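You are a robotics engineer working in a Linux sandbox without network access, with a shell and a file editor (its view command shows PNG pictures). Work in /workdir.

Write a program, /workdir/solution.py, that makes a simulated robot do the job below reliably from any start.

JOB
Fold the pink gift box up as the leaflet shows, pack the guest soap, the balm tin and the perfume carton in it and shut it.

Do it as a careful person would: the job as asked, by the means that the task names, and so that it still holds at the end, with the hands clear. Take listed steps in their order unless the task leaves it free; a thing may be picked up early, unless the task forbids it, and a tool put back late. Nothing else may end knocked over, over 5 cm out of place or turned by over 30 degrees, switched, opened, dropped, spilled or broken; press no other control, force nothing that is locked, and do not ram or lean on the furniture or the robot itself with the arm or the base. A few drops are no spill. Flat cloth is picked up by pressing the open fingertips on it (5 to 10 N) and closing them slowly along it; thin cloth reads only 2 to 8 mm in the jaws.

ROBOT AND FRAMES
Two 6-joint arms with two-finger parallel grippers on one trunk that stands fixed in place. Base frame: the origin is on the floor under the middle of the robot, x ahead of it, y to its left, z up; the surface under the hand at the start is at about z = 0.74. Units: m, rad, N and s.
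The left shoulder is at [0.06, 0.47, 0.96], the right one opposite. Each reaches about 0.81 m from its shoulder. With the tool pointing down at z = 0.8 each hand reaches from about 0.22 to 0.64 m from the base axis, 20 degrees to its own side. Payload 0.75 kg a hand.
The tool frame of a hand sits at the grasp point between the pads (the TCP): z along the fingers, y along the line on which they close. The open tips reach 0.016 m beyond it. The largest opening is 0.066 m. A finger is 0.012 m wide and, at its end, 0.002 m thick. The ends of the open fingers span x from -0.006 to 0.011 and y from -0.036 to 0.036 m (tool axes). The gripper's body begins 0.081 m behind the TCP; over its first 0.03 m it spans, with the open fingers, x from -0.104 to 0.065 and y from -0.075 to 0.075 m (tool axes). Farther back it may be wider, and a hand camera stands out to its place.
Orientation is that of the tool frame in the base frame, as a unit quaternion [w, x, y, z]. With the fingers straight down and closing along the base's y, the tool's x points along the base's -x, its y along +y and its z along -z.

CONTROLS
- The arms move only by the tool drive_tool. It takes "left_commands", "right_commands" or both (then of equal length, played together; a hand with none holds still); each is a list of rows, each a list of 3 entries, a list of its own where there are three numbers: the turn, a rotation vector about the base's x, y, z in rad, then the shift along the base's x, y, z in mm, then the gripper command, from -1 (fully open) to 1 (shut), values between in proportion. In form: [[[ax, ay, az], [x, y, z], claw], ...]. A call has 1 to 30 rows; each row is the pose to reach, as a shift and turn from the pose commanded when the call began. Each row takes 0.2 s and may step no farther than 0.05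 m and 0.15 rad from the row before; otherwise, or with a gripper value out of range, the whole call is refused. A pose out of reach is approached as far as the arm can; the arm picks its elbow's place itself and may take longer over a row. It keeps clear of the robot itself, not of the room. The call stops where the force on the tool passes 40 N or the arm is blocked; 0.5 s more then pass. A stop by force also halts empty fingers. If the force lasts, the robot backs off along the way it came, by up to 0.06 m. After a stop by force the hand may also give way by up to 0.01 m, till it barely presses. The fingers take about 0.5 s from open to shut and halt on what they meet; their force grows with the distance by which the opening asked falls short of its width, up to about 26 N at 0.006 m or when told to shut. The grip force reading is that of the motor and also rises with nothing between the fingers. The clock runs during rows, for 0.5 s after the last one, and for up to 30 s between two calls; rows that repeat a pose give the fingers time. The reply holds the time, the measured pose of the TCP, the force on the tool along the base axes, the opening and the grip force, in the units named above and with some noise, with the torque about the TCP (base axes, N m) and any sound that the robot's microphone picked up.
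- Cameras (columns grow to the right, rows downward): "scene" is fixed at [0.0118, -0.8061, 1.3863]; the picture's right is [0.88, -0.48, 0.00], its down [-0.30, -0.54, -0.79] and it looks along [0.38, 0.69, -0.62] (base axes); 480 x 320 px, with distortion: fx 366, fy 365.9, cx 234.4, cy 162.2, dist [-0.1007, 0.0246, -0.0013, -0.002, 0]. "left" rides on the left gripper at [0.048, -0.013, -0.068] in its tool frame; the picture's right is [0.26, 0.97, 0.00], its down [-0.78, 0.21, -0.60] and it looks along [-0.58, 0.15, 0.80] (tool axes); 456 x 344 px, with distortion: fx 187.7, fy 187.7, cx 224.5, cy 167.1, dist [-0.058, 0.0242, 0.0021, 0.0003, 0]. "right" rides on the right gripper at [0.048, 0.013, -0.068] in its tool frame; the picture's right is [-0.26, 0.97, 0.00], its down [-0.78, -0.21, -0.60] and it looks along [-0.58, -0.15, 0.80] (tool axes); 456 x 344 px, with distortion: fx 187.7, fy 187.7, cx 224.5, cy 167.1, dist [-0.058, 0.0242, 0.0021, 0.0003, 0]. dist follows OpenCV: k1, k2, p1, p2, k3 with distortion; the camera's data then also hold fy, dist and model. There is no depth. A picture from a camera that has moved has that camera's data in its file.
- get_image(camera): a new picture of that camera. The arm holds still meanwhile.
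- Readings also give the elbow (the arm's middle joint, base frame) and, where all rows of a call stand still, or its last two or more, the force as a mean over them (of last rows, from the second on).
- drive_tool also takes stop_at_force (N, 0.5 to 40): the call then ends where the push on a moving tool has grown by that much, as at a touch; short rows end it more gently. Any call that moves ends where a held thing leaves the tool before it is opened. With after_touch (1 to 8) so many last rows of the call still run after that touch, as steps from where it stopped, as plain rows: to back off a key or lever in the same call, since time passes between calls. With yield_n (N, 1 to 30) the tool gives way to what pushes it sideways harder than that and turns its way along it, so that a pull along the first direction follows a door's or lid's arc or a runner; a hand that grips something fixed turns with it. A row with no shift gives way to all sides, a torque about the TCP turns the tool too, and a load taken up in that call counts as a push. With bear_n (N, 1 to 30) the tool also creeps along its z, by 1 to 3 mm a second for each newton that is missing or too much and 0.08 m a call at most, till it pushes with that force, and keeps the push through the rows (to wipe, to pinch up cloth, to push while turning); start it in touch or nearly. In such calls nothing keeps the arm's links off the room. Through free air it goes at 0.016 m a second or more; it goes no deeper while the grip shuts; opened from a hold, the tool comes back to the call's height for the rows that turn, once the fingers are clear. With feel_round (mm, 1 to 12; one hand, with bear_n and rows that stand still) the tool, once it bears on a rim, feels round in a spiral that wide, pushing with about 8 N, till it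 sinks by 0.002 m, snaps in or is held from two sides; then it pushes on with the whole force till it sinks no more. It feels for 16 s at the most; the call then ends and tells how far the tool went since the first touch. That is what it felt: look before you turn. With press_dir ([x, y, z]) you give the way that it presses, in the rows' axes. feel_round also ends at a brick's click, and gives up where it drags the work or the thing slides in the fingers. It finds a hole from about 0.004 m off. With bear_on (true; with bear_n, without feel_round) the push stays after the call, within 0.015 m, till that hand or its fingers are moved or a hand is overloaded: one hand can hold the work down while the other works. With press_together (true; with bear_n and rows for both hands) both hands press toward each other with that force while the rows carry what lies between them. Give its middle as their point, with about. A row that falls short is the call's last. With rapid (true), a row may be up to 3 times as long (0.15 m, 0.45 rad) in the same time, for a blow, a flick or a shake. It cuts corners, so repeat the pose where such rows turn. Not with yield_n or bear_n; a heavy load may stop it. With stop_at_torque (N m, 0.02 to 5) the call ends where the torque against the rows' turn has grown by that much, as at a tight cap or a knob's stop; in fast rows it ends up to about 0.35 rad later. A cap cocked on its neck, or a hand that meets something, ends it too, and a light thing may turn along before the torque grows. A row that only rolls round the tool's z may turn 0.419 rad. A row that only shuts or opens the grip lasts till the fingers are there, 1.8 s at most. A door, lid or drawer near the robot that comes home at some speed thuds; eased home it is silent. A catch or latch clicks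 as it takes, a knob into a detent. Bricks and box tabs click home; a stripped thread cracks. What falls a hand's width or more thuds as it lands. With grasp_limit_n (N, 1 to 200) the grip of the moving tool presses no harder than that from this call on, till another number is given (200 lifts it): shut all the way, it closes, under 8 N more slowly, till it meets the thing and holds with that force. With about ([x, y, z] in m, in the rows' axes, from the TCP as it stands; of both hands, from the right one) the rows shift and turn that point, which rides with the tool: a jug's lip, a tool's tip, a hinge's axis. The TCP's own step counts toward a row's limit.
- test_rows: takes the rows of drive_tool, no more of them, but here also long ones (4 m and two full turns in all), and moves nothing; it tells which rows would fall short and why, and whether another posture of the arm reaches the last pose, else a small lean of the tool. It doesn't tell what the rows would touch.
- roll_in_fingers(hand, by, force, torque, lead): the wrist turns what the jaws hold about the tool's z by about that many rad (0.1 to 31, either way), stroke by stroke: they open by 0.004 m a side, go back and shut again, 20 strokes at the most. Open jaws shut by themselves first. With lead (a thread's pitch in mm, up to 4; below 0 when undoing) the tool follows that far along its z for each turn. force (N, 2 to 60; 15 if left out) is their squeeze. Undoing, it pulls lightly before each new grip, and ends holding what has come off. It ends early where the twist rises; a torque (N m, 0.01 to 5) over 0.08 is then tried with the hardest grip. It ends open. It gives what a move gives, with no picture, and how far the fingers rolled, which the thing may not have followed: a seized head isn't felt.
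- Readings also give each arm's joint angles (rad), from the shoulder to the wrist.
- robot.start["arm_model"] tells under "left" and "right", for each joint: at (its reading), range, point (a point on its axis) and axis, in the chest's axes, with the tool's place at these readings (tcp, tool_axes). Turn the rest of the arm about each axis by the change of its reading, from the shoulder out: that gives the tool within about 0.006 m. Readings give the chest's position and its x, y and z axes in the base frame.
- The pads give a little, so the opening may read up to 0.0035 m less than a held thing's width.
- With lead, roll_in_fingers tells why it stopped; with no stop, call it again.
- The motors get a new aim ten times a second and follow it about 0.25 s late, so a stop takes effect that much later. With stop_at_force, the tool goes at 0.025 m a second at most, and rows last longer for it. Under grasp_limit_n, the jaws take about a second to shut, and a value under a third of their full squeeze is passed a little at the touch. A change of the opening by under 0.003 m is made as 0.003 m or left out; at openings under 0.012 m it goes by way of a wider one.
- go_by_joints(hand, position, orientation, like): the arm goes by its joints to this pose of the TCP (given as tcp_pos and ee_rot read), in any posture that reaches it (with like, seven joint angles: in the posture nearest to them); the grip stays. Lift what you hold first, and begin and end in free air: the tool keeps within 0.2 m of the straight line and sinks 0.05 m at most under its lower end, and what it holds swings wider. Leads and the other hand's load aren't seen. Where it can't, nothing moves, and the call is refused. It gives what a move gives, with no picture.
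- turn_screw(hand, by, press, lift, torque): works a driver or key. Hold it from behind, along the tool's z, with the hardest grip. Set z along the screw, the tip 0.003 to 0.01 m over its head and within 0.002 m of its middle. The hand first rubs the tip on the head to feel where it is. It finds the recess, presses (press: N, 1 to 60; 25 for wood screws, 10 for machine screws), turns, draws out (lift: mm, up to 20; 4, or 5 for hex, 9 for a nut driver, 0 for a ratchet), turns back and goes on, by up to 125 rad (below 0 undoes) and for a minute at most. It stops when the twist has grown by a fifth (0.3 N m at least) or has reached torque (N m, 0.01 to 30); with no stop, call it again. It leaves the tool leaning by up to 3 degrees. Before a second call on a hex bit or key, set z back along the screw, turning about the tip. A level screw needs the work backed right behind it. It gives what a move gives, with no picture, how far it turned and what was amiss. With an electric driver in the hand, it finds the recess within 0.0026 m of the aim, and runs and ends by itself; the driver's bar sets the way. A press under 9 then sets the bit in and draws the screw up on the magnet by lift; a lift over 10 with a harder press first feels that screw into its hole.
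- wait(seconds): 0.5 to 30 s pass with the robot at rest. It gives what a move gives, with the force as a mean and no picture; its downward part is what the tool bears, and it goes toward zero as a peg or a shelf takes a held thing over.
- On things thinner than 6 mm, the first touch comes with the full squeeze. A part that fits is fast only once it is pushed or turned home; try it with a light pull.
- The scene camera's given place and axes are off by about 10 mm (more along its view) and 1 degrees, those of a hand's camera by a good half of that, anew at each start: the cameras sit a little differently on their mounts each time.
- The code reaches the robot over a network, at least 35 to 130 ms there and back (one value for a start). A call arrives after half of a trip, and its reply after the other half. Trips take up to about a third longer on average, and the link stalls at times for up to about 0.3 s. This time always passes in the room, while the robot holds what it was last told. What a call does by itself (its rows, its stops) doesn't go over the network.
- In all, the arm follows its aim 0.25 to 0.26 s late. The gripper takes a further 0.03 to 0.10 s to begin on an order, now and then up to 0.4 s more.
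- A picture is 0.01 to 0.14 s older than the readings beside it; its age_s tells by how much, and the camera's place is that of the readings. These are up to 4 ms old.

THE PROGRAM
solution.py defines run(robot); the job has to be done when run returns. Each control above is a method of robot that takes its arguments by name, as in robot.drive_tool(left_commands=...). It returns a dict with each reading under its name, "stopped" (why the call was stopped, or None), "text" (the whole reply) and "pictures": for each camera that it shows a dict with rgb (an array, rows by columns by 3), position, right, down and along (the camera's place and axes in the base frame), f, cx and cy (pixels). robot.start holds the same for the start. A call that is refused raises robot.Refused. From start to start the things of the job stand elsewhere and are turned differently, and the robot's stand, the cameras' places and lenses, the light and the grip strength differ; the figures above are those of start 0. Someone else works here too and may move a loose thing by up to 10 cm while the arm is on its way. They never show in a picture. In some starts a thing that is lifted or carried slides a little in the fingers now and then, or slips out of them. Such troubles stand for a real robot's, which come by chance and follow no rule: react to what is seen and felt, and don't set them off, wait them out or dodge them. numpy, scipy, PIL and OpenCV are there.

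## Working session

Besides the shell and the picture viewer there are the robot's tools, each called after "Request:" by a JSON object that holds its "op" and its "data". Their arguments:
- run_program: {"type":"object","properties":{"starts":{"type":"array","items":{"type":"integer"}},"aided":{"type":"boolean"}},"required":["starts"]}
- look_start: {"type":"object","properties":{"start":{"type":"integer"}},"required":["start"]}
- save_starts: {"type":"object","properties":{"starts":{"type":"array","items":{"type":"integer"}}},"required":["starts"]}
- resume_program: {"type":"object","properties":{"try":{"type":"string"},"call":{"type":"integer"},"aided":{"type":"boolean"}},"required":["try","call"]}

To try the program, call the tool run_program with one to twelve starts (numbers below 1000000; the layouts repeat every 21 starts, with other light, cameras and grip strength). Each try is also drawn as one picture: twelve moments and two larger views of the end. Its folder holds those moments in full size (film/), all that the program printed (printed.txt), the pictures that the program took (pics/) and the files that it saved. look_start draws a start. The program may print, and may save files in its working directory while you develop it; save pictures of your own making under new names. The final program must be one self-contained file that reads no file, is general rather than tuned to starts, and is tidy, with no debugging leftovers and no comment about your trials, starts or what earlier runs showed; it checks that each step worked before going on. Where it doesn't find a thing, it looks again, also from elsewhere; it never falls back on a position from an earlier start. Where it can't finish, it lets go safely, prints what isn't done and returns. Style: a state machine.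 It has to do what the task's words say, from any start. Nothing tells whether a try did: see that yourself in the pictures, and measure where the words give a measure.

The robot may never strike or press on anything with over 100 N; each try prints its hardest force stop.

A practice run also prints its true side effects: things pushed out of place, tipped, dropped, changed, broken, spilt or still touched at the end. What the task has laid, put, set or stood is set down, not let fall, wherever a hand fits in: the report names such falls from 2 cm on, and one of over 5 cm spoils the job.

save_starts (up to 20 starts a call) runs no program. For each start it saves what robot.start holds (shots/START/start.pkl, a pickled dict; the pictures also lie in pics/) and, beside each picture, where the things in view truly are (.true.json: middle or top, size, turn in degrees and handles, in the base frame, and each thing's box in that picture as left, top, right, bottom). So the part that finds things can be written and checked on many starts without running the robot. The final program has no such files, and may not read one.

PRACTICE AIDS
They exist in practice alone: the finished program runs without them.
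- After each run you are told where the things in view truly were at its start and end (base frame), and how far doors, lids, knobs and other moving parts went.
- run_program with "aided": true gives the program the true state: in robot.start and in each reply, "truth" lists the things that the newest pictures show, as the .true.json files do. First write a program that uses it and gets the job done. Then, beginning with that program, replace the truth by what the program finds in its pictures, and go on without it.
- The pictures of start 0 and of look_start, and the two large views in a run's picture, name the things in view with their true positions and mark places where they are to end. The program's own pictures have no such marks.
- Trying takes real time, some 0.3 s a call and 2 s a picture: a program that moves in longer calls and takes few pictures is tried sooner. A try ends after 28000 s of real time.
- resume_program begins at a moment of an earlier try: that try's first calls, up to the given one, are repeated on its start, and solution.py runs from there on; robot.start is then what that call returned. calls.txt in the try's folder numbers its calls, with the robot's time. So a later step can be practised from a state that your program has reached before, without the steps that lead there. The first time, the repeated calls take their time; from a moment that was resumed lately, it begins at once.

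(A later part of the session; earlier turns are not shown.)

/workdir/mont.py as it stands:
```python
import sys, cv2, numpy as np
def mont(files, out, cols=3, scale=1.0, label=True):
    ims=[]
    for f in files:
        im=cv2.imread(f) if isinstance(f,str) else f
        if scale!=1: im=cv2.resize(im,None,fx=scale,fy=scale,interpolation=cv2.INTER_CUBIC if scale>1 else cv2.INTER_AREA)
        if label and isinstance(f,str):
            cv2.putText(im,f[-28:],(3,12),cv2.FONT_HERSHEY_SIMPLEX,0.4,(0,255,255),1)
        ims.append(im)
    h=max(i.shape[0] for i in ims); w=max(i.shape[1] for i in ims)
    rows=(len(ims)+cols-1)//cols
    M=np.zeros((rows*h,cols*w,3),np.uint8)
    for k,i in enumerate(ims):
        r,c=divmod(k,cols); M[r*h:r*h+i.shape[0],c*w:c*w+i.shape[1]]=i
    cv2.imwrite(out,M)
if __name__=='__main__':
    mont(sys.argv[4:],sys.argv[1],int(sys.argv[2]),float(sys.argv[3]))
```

```bash
cd /workdir && ls && wc -l src/*.py && cat sv.py && cat L.py && cat mk.sh && cat dev/x1.py
```

```text
L.py
__pycache__
at.py
ba.py
cal13.pkl
cal4.pkl
cal7.pkl
cams.py
cast.py
cls.py
cz.py
d.sh
dev
dry.py
e1.py
ed.py
ez.py
fing.py
fl.py
fm.pkl
fm.py
fmax.py
gd.py
ge.py
gf.pkl
gifts.pkl
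hid.py
lag.py
lay.py
lib.py
lv.py
mk.sh
mont.py
outline.py
pics
pl.py
replay.py
rooms.pkl
rooms.py
runs
shots
sl.py
sm.py
sol_063.py
sol_065.py
sol_075.py
solution.py
src
src_058
src_064
src_065
src_075
start0
sv.py
t.py
t2.py
tr.sh
v.png
view
views.pkl
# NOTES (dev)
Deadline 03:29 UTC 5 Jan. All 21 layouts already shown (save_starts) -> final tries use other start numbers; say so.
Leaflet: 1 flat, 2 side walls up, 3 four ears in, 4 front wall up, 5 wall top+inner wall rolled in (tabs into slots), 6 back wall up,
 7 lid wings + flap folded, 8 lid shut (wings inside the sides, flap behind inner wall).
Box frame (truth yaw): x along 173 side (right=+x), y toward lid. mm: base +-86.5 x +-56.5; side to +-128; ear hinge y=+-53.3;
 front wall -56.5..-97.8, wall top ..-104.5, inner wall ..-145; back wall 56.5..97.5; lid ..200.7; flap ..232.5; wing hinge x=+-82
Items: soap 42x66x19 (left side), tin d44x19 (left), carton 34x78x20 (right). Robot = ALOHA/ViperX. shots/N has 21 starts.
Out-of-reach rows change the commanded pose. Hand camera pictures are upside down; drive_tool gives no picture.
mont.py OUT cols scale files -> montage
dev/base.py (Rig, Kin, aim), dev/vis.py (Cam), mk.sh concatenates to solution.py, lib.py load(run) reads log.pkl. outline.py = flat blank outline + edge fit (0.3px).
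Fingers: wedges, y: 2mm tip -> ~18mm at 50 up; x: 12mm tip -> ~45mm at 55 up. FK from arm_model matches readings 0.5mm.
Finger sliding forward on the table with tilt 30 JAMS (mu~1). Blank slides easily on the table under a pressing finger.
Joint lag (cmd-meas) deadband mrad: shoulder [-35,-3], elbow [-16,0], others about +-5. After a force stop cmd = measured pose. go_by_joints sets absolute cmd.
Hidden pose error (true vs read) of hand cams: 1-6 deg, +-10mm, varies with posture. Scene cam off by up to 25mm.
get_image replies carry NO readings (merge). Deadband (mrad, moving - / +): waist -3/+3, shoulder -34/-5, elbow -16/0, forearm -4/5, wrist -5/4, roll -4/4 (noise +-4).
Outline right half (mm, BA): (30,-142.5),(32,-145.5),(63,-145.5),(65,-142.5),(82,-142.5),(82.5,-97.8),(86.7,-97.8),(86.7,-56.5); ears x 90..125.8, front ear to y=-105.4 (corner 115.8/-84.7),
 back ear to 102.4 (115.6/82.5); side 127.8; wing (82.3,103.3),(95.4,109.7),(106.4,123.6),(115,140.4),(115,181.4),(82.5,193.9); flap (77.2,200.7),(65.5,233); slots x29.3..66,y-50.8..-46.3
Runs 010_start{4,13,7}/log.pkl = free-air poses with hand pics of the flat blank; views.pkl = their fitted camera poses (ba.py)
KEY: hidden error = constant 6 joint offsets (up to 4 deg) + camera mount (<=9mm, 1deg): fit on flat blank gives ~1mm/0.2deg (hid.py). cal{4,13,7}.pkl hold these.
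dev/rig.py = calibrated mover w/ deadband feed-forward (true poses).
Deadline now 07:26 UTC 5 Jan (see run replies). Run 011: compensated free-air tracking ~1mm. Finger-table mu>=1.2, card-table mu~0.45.
Arm stiffness: radial 3-4 N/mm, vertical ~1, tangential (waist) 0.2 -> use force feed-forward dq=K^-1 J^T F. Side wall lifted by edge friction to 8deg then slipped (push too weak/sideways).
   115 src/00_head.py
   238 src/10_arm.py
   134 src/20_model.py
   417 src/30_vision.py
    59 src/40_plan.py
   201 src/45_poses.py
   186 src/47_stages.py
   836 src/50_job.py
  2186 total
# replay the survey of logged runs with the present src
from L import *
class Done(BaseException): pass
def survey(n,s):
    L=load(n,s)
    class R:
        Refused=type('Refused',(Exception,),{}); start=L[0]['r']; i=0
        def __getattr__(self,tool):
            def f(**k):
                R.i+=1; assert L[R.i]['tool']==tool,(R.i,tool); return L[R.i]['r']
            return f
    j=Job(R()); j.survey(); return j,L
if __name__=='__main__':
  _f=fit_arms; M=[]
  def fit_arms(a,s): r=_f(a,s); M.append(r[1]); return r
  seen=set()
  for d in sorted(glob.glob('runs/0[6-9]*/log.pkl'),reverse=True):
    n,s=d.split('/')[1].split('_start'); n=int(n); s=int(s)
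    if s in seen or n not in (62,72,74,75,77): continue
    seen.add(s)
    try: j,L=survey(n,s)
    except Exception as e: print(n,s,repr(e)); continue
    b=job_at(n,s,400) if s!=202 else job_at(75,139,400); o=''
    for A,B in zip(j.arms,b.arms):
        pose=touch(A,(420,-78*A.side,4),75*A.side,28); q=A.solve(pose.p,pose.R)[0]
        vs=[v for v,_,_ in j.sightings[0] if v.arm is A]
        o+=f' | z {B.nominal(q+B.offset)[0][2]-pose.p[2]:5.1f} n {np.count_nonzero(np.abs(finger_errors(A,vs,3)(A.mount_error))<1)/len(vs):.0f}'
    print(n,s,round(M[-1],2),o,end=' ;; ' if len(seen)%2 else '\n')
import glob,json,pickle,time,sys,os
for _f in sorted(glob.glob('/workdir/src/*.py')): exec(compile(open(_f).read(),_f,'exec'))
from mont import mont
np.set_printoptions(precision=1,suppress=True,linewidth=200)
def load(n,s='*'): return pickle.load(open(glob.glob(f'/workdir/runs/{n:03d}_start{s}/log.pkl')[0],'rb'))
def shot(i):
    S=pickle.load(open(f'/workdir/shots/{i}/start.pkl','rb')); T={}
    for f in glob.glob(f'/workdir/shots/{i}/pics/*.true.json'):
        for t in json.load(open(f))['things']: T[t['name']]=t
    return S,T
def tplace(t): return V(t['centre'][0]*1000,t['centre'][1]*1000,t['yaw'])
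def views_of(L,arms=None):
    arms=arms or [Arm(h,L[0]['r']) for h in('right','left')]; vs=[]
    for l in L[1:]:
        for a in arms: a.read(l['r'])
        for c,d in l['r']['pictures'].items(): v=View(d,{a.name:a for a in arms}.get(c)); v.d=d; v.truth=l['truth']; vs.append(v)
    return arms,vs
def bgr(v):
    d=v.d; K=V((d['f'],0,d['cx']),(0,d['fy'],d['cy']),(0,0,1)); return cv2.undistort(d['rgb'],K,d['dist'])[...,::-1].copy()
def classes(v):
    im=bgr(v)//2
    for m,c in((v.table,(160,80,0)),(v.pink,(120,60,255)),(v.paper,(255,255,255)),(v.gifts[SOAP],(0,255,0)),(v.gifts[TIN],(0,220,255)),(v.gifts[CARTON],(255,0,200))): im[m]=c
    return im
def draw(v,polys,im=None,z=1,err=np.zeros(6),col=(0,255,0)):
    im=cv2.resize(bgr(v),None,fx=z,fy=z,interpolation=cv2.INTER_CUBIC) if im is None else im
    cv2.polylines(im,[np.int32(16*((v.pixels(p,err)+.5)*z-.5)) for p in polys],True,col,1,cv2.LINE_AA,4); return im
def tname(n): return 'pink gift box '+({'front':'front wall','top':'wall top','inner':'inner wall','back':'back wall','flap':'lid flap'}.get(n,n) if isinstance(n,str) else ('right ' if n[1]>0 else 'left ')+n[0].replace('wing','lid wing'))
def short(n): return n if isinstance(n,str) else ''.join(w[0] for w in n[0].split())+'+-'[n[1]<0]
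def tbox(T): return Box(np.r_[tplace(T['pink gift box']),[T.get(tname(p.name),{}).get('now',0) for p in PANELS[1:]]])
def look_at(L,i):
    """views and data of the look that ended at or before call i"""
    i=min(i,len(L)-1)
    while 'look' not in L[i]: i-=1
    k=L[i]['look']; vs=[]; j=i
    for eye,axes in k['cams'][::-1]:
        while L[j]['tool']!='get_image': j-=1
        d=list(L[j]['r']['pictures'].values())[0]; v=View(d); v.d=d; v.eye,v.axes=eye,axes; vs.insert(0,v); j-=1
    return vs,k,L[i]['truth']
_src=open('/workdir/dev/wrap.py').read()
exec(_src[_src.index('def thaw'):_src.index('def run(')])
def job_at(n,s,clock):
    S=pickle.load(open(f'/workdir/runs/{n:03d}_start{s}/snap.pkl','rb'))
    return thaw(pickle.loads(S[min(S,key=lambda k:abs(k[0]-clock))]))
#!/bin/bash
# usage: mk.sh files... -> solution.py
python3 - "$@" <<'P'
import sys
open('/workdir/solution.py','w').write('\n\n\n'.join(t for t in (open(f).read().strip('\n') for f in sys.argv[1:]) if t)+'\n')
P
python3 -m py_compile /workdir/solution.py
STOP='sides'; SIGHT=True
```

```bash
cd /workdir && : > dev/x1.py && ./mk.sh src/*.py && cat src/00_head.py src/10_arm.py src/20_model.py
```

```text
"""Fold a flat gift box, pack three gifts in it and shut it, with two arms.

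Lengths are in mm, forces in N and angles in degrees, except joint angles (rad).
The world frame is the robot's base frame raised to the table top. The box frame has
its origin under the middle of the box's floor, x along the long side and y toward the lid.
"""
from collections import Counter, namedtuple
from contextlib import suppress
from itertools import product
from typing import NamedTuple

import cv2
import numpy as np
from numpy.linalg import norm
from scipy.ndimage import map_coordinates
from scipy.spatial import ConvexHull, cKDTree
from scipy.spatial.transform import Rotation


class Trouble(Exception):
    """A step went wrong; it can be tried again after a new look."""


class GiveUp(Exception):
    """The job can't be finished."""


# ---------------------------------------------------------------- geometry

def V(*values):
    return np.array(values, float)


ZERO, UP = V(0, 0, 0), V(0, 0, 1)
TABLE = V(0, 0, 740)


def cs(degrees):
    """Cosine and sine."""
    return np.cos(np.radians(degrees)), np.sin(np.radians(degrees))


def wrap(degrees, period=360):
    return (degrees + period / 2) % period - period / 2


def unit(v):
    return v / (norm(v, axis=-1, keepdims=True) + 1e-9)


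def about(axis, radians):
    """Rotation matrices about the x (0), y (1) or z (2) axis."""
    i, j = (axis + 1) % 3, (axis + 2) % 3
    R = np.zeros(np.shape(radians) + (3, 3))
    R[..., axis, axis] = 1
    R[..., i, i] = R[..., j, j] = np.cos(radians)
    R[..., j, i] = np.sin(radians)
    R[..., i, j] = -R[..., j, i]
    return R


def Ry(degrees):
    return about(1, np.radians(degrees))


def Rz(degrees):
    return about(2, np.radians(degrees))


def rot(vector):
    """The matrix of a rotation vector."""
    return cv2.Rodrigues(np.asarray(vector, float))[0]


def rotvec(R):
    return Rotation.from_matrix(R).as_rotvec()


def aim(azimuth, tilt, roll=0):
    """Tool axes with the fingers tilted from straight down toward an azimuth."""
    return Rz(azimuth) @ Ry(180 - tilt) @ Rz(roll)


def placed(points, place):
    """Points of a thing in the world when it stands at (x, y, yaw); place may be many."""
    place = np.asarray(place, float)
    return points @ Rz(-place[..., 2]) + (place * V(1, 1, 0))[..., None, :]


class Pose(NamedTuple):
    """A hand's position, axes, opening and the force that its fingertips exert."""
    p: np.ndarray
    R: np.ndarray
    width: float = 0
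    force: np.ndarray = ZERO

    def at(self, place):
        """This pose, given in the frame of a thing, when the thing stands at (x, y, yaw)."""
        place = np.asarray(place, float)
        R = Rz(place[..., 2])
        return Pose(R @ self.p + place * V(1, 1, 0), R @ self.R, self.width, R @ self.force)

    def shifted(self, shift):
        return self._replace(p=self.p + shift)

    def raised(self, height):
        return self.shifted(height * UP)

    def opened(self, width):
        return self._replace(width=width)

    def pushing(self, x=0, y=0, z=0):
        return self._replace(force=V(x, y, z))


# ---------------------------------------------------------------- arms

UPPER_ARM, FOREARM, HAND = 305.9, 300.0, 199.7
ELBOW_CRANK = V(0, 0.196, -0.196, 0, 0, 0)
JOINT_RANGE = V((-3.0, -1.6, 0.1, -3.0, 0.12, -3.0), (3.0, 1.39, 2.85, 3.0, 2.18, 3.0))
STIFFNESS = V(50, 280, 280, 60, 120, 25) * 1000        # N mm per rad
# How far each joint must be commanded past its aim when it moves down or up.
LAG = V((-3, -33, -16, -4, -5, -4), (3, -4.5, 0, 4, 4, 4)) / 1000
FULL_OPEN, JAW_STEP = 66, 3.1
TIP = 16.5      # from the tool's point to the fingertips
SLIP = "the held thing left the tool"

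Row = namedtuple("Row", "joints width force")
Order = namedtuple("Order", "joints width row")


class Arm:
    """Kinematics, calibration and commanded state of one arm."""

    def __init__(self, name, start):
        self.name = name
        self.side = side = 1 if name == "right" else -1
        self.shoulder = V(60, -470 * side, 960) - TABLE
        self.sign = V(side, 1, 1, side, 1, side)
        self.offset = np.zeros(6)               # true joint angles less their readings
        self.mount_error = np.zeros(6)          # the camera's turn and shift on the hand
        w, x, y, z = start[name + "_ee_rot"]
        R = Rotation.from_quat([x, y, z, w]).as_matrix()
        eye, axes = camera_pose(start["pictures"][name])
        self.mount = R.T @ (eye + TABLE - 1000 * V(*start[name + "_tcp_pos"])), R.T @ axes
        self.read(start)
        self.jaws = self.width
        self.restart(self.joints)

    def read(self, reply):
        if self.name + "_width" in reply:
            angles = np.delete(reply[self.name + "_joint angles"], 2)
            self.joints = angles * self.sign + ELBOW_CRANK
            self.width = 1000 * reply[self.name + "_width"]

    def restart(self, joints):
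        """Take these angles as the commanded ones."""
        self.row = Row(joints, self.jaws, ZERO)
        self.sent, self.lag = joints, np.zeros(6)

    def chain(self, q):
        """Elbow, wrist, tool position, tool axes and joint axes at the angles q."""
        q = np.moveaxis(q, -1, 0)
        upper = about(2, q[0]) @ about(1, q[1])
        fore = upper @ about(1, q[2]) @ about(2, q[3])
        R = fore @ about(1, q[4]) @ about(2, q[5])
        elbow = self.shoulder + UPPER_ARM * upper[..., 2]
        wrist = elbow + FOREARM * fore[..., 2]
        axes = UP, upper[..., 1], upper[..., 1], fore[..., 2], fore[..., 1], R[..., 2]
        return elbow, wrist, wrist + HAND * R[..., 2], R, axes

    def nominal(self, joints):
        """The tool's position and axes at these angles."""
        return self.chain(joints)[2:4]

    def pose(self):
        """Where the hand truly is."""
        return Pose(*self.nominal(self.joints + self.offset), self.width)

    def goal(self):
        """Where the hand was last told to be, without the force."""
        return Pose(*self.nominal(self.row.joints + self.offset), self.row.width)

    def eye_in_hand(self, error):
        return self.mount[0] + error[3:], rot(np.radians(error[:3])) @ self.mount[1]

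    def eye(self, joints):
        """True place and axes of the hand's camera at these readings."""
        p, R = self.nominal(joints + self.offset)
        eye, axes = self.eye_in_hand(self.mount_error)
        return p + R @ eye, R @ axes

    def solve(self, p, R):
        """Readings at which the tool truly has this pose, and their room (rad) to the limits."""
        x, y, z = np.moveaxis(p - HAND * R[..., 2] - self.shoulder, -1, 0)
        c = (x * x + y * y + z * z - UPPER_ARM ** 2 - FOREARM ** 2) / (2 * UPPER_ARM * FOREARM)
        waist, elbow = np.arctan2(y, x), np.arccos(np.clip(c, -1, 1))
        shoulder = np.arctan2(np.hypot(x, y), z) - np.arctan2(
            FOREARM * np.sin(elbow), UPPER_ARM + FOREARM * np.cos(elbow))
        M = about(1, -shoulder - elbow) @ about(2, -waist) @ R
        q = np.stack([waist, shoulder, elbow, np.arctan2(M[..., 1, 2], M[..., 0, 2]),
                      np.arccos(np.clip(M[..., 2, 2], -1, 1)),
                      np.arctan2(M[..., 2, 1], -M[..., 2, 0])], -1) - self.offset
        room = np.minimum(q - JOINT_RANGE[0], JOINT_RANGE[1] - q).min(-1)
        return q, np.minimum(room, 0.99 - c)

    def loaded(self, row):
        """The joint aims at which the soft joints exert the row's force."""
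        elbow, wrist, p, R, axes = self.chain(row.joints + self.offset)
        pivots = V(self.shoulder, self.shoulder, elbow, wrist, wrist, wrist)
        return row.joints + np.cross(axes, p + TIP * R[:, 2] - pivots) @ row.force / STIFFNESS

    def pace(self, way, step):
        """How many rows each leg of a way takes."""
        way = [self.goal()._replace(force=self.row.force), *way]
        return [1 + int(max(norm(b.p - a.p) / step, norm(b.force - a.force) / 4,
                            norm(rotvec(b.R @ a.R.T)) / 0.1,
                            np.abs(self.solve(b.p, b.R)[0] - self.solve(a.p, a.R)[0]).max() / 0.2))
                for a, b in zip(way, way[1:])]

    def rows(self, way, counts):
        """Rows that take the tool in straight lines through the poses."""
        rows, start = [self.row], self.goal()
        for pose, count in zip(way, counts):
            last, end = rows[-1], self.solve(pose.p, pose.R)[0]
            for t in np.arange(1, count + 1) / count:
                R = self.nominal(last.joints + (end - last.joints) * t + self.offset)[1]
                joints, room = self.solve(start.p + (pose.p - start.p) * t, R)
                if room < 0:
                    raise Trouble(f"the {self.name} hand can't reach {pose.p.round()}")
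                rows.append(Row(joints, last.width + (pose.width - last.width) * t,
                                last.force + (pose.force - last.force) * t))
            start = pose
        return rows[1:]

    def orders(self, rows):
        """What to send so that the arm follows the rows in spite of its friction.

        The jaws are quicker than the arm, so their orders come a row late; they
        also make no step that is smaller than JAW_STEP.
        """
        orders, width, before = [], self.jaws, self.row
        for row in rows:
            target = self.loaded(row)
            change = target - self.loaded(before)
            self.lag = np.where(change > 3e-4, LAG[1], np.where(change < -3e-4, LAG[0], self.lag))
            rest = abs(before.width - rows[-1].width)
            if len(orders) == len(rows) - 1:
                width = row.width
            elif abs(before.width - width) > JAW_STEP and not 1e-6 < rest < JAW_STEP:
                width = before.width
            orders.append(Order(target + self.lag, width, row))
            before = row
        return orders

    def shift(self, start, end):
        """Turn and shift of the tool between two sets of commanded angles."""
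        (p0, R0), (p1, R1) = self.nominal(start), self.nominal(end)
        return rotvec(R1 @ R0.T), p1 - p0


class Rig:
    """Moves the arms to true poses and takes pictures."""

    def __init__(self, robot):
        self.robot, self.clicks, self.casts = robot, 0, {}
        self.right, self.left = self.arms = Arm("right", robot.start), Arm("left", robot.start)

    def call(self, tool, **arguments):
        """Call one of the robot's controls and take in its readings."""
        try:
            reply = getattr(self.robot, tool)(**arguments)
        except self.robot.Refused as refusal:
            raise Trouble(f"{tool} was refused: {refusal}") from None
        for arm in self.arms:
            arm.read(reply)
        self.clicks += str(reply.get("heard")).count("click")
        return reply

    def picture(self, arm=None):
        """A view from a hand or the scene camera; a camera's first one tells its colour cast."""
        name = arm.name if arm else "scene"
        picture = self.call("get_image", camera=name)["pictures"][name]
        view = View(picture, arm, self.casts.get(name))
        self.casts.setdefault(name, view.cast)
        return view

    def command(self, arm, joints):
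        """Set the arm's commanded pose outright; gives the reason of a stop, if any."""
        p, R = arm.nominal(joints)
        x, y, z, w = Rotation.from_matrix(R).as_quat().tolist()
        reply = self.call("go_by_joints", hand=arm.name, position=((p + TABLE) / 1000).tolist(),
                          orientation=[w, x, y, z],
                          like=np.insert((joints - ELBOW_CRANK) * arm.sign, 2, 0).tolist())
        arm.sent = joints
        return reply["stopped"] or ""

    def mend(self, stop, moved):
        """A stop makes the robot drop its commands: give them anew after a slip, else give way."""
        for _ in range(5):
            if SLIP in stop:
                stop = max(self.command(arm, arm.sent) for arm in self.arms)
        if stop:
            for arm in self.arms if "force" in stop or SLIP in stop else moved:
                arm.restart(arm.joints)
            raise Trouble(stop)

    def jump(self, arm, pose):
        """Go to a pose by the joints."""
        stop = self.command(arm, arm.solve(pose.p, pose.R)[0])
        arm.restart(arm.sent)
        self.mend(stop, [arm])

    def move(self, ways, step=25, abreast=False, carrying=False, **options):
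        """Take each arm of ways through its poses, by step mm a row; abreast, pose by pose."""
        paces = {arm: arm.pace(way, step) for arm, way in ways.items()}
        rows = {arm: arm.rows(way, np.max([*paces.values()], 0) if abreast else paces[arm])
                for arm, way in ways.items()}
        count = max(map(len, rows.values()))
        orders = {arm: arm.orders(r + r[-1:] * (count - len(r))) for arm, r in rows.items()}
        queue, last = [], {arm: arm.sent for arm in ways}
        for i in range(count):
            shifts = [arm.shift(last[arm], orders[arm][i].joints) for arm in ways]
            parts = 1 + int(max(max(norm(turn) / 0.14, norm(way) / 46) for turn, way in shifts))
            for t in np.arange(1, parts + 1) / parts:
                queue.append({arm: o[i]._replace(joints=last[arm] + (o[i].joints - last[arm]) * t)
                              for arm, o in orders.items()})
            last = {arm: orders[arm][i].joints for arm in ways}
        while queue:
            del queue[:self.send(queue[:30], carrying, options)]

    def send(self, queue, carrying, options):
        """Play up to 30 rows; tell how many of them were played."""
        arms = list(queue[0])
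        commands = {
            arm.name + "_commands": [
                [v.tolist() for v in arm.shift(arm.sent, orders[arm].joints)]
                + [float(np.clip(1 - 2 * orders[arm].width / FULL_OPEN, -1, 1))]
                for orders in queue]
            for arm in arms}
        reply = self.call("drive_tool", **commands, **options)
        stop = reply["stopped"] or next((key for key in reply if "out of reach" in key), "")
        played = len(queue)
        if stop:
            played = min(played, next((int(w) for w in stop.split() if w.isdigit()), played)) or 1
        for arm in arms:
            arm.sent, arm.jaws, arm.row = queue[played - 1][arm]
        self.mend(stop, arms)
        if stop and carrying:
            raise Trouble(stop)
        return played


# ---------------------------------------------------------------- the things

CARD = 3.0              # the card's thickness
DOUBLE_WALL = 11.5      # the locked front wall is no thicker than this
# Where the creases lie in the flat blank, and how deep the panels beyond them are.
SIDE_X, WALL_Y, WALL, EAR_Y = 86.5, 56.5, 41.3, 53.3
TOP_Y, INNER_Y = -97.8, -104.5
LID_Y, FLAP_Y, FLAP = 97.5, 200.7, 32.3
WING_X, WING = 82.3, 32.7

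# A panel's corners in the flat blank run anticlockwise; its crease joins the last to the first.
Panel = namedtuple("Panel", "name parent corners")


def cut_panels():
    """The panels of the blank; "top" and "inner" are those that roll over the front wall."""
    def whole(half):
        return half + [(-x, y) for x, y in half[::-1]]

    panels = [
        ("floor", None, whole([(SIDE_X, -WALL_Y), (SIDE_X, WALL_Y)])),
        ("front", "floor", whole([(-86.7, -WALL_Y), (-86.7, TOP_Y)])),
        ("top", "front", whole([(-82.5, TOP_Y), (-82.5, INNER_Y)])),
        ("inner", "top", whole([(-82.3, INNER_Y), (-82, -142.5), (-65, -142.5), (-63, -145.5),
                                (-32, -145.5), (-30, -142.5)])),
        ("back", "floor", whole([(86.6, WALL_Y), (86.6, LID_Y)])),
        ("lid", "back", whole([(WING_X, LID_Y), (WING_X, FLAP_Y)])),
        ("flap", "lid", whole([(77.2, FLAP_Y), (65.5, 233)]))]
    paired = [
        ("side", "floor", [(SIDE_X, -EAR_Y), (127.8, -EAR_Y), (127.8, EAR_Y), (SIDE_X, EAR_Y)]),
        ("front ear", "side", [(90, -EAR_Y), (90, -105.4), (115.8, -105.4), (125.8, -84.7),
                               (125.8, -EAR_Y)]),
        ("back ear", "side", [(125.8, EAR_Y), (125.8, 82.5), (115.6, 102.4), (90, 102.4),
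                              (90, EAR_Y)]),
        ("wing", "lid", [(WING_X, 103.3), (95.4, 109.7), (106.4, 123.6), (115, 140.4),
                         (115, 181.4), (WING_X, 193.9)])]
    for (name, parent, corners), end in product(paired, (1, -1)):
        panels.append(((name, end), (parent, end) if parent == "side" else parent,
                       [(end * x, y) for x, y in corners[::end]]))
    return [Panel(name, parent, V(*[(x, y, CARD / 2) for x, y in corners]))
            for name, parent, corners in panels]


def edge_samples(spacing=4.0):
    """Points along the panels' edges: their panel, flat position and edge direction."""
    samples = []
    for index, panel in enumerate(PANELS):
        for a, b in zip(panel.corners, np.roll(panel.corners, -1, 0)):
            count = int((norm(b - a) - 2) / spacing)
            samples += [(index, a + (b - a) * (k + 0.75) / (count + 0.5), unit(b - a))
                        for k in range(count)]
    return [np.array(column) for column in zip(*samples)]


PANELS = cut_panels()
PANEL_INDEX = {panel.name: index for index, panel in enumerate(PANELS)}
EDGE_PANEL, EDGE_POINT, EDGE_ALONG = edge_samples()


def spoken(name):
    return name if isinstance(name, str) else ("right " if name[1] > 0 else "left ") + name[0]


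def sprung_back(angle):
    """The angle at which a crease comes to rest after it was folded this far."""
    return 0.575 * min(angle, 172) - 9


class Box:
    """The box's place (x, y, yaw) and the angle of each crease, by its panel's name."""

    def __init__(self, values):
        self.values = np.zeros(len(PANELS) + 2)
        self.values[:len(values)] = values

    def __getitem__(self, name):
        return self.values[PANEL_INDEX[name] + 2]

    def __setitem__(self, name, angle):
        self.values[PANEL_INDEX[name] + 2] = angle

    def update(self, angles):
        for name, angle in angles.items():
            self[name] = angle

    @property
    def place(self):
        return self.values[:3]

    def moved(self, place):
        return Box(np.r_[place, self.values[3:]])

    def frames(self):
        """For each panel the turn and shift that take it from the flat blank into the world."""
        turns, shifts = [Rz(self.values[2])], [V(*self.values[:2], 0)]
        for panel, angle in zip(PANELS[1:], np.radians(self.values[3:])):
            parent, pivot = PANEL_INDEX[panel.parent], panel.corners[0]
            turns.append(turns[parent] @ rot(np.sign(pivot - panel.corners[-1]) * angle))
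            shifts.append(shifts[parent] + (turns[parent] - turns[-1]) @ pivot)
        return np.array(turns), np.array(shifts)

    def polygons(self):
        return [panel.corners @ R.T + t for panel, R, t in zip(PANELS, *self.frames())]

    def edges(self):
        """The edge samples in the world, and their panels' axes."""
        turns, shifts = self.frames()
        turns = turns[EDGE_PANEL]
        return np.einsum("nij,nj->ni", turns, EDGE_POINT) + shifts[EDGE_PANEL], turns


Gift = namedtuple("Gift", "name width length height")
SOAP = Gift("guest soap", 42, 66, 19)
CARTON = Gift("perfume carton", 34, 78, 20)
TIN = Gift("balm tin", 44, 44, 19)
GIFTS = SOAP, CARTON, TIN


def gift_corners(gift):
    """The rim of a gift's underside and top in its own frame."""
    if gift is TIN:
        rim = np.transpose(cs(np.arange(0, 360, 20)))
    else:
        rim = V((-1, -1), (1, -1), (1, 1), (-1, 1))
    return V(*[(x * gift.width / 2, y * gift.length / 2, z)
               for z in (0, gift.height) for x, y in rim])


# The leaflet's board: its foot lies on its own y axis and it leans back toward its x.
LEAFLET = V((0, 210, 0), (0, -210, 0), (134, -210, 265), (134, 210, 265))
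# The edge of the platform that carries the arms.
PLATFORM_X, PLATFORM_Z = 177, 93
```

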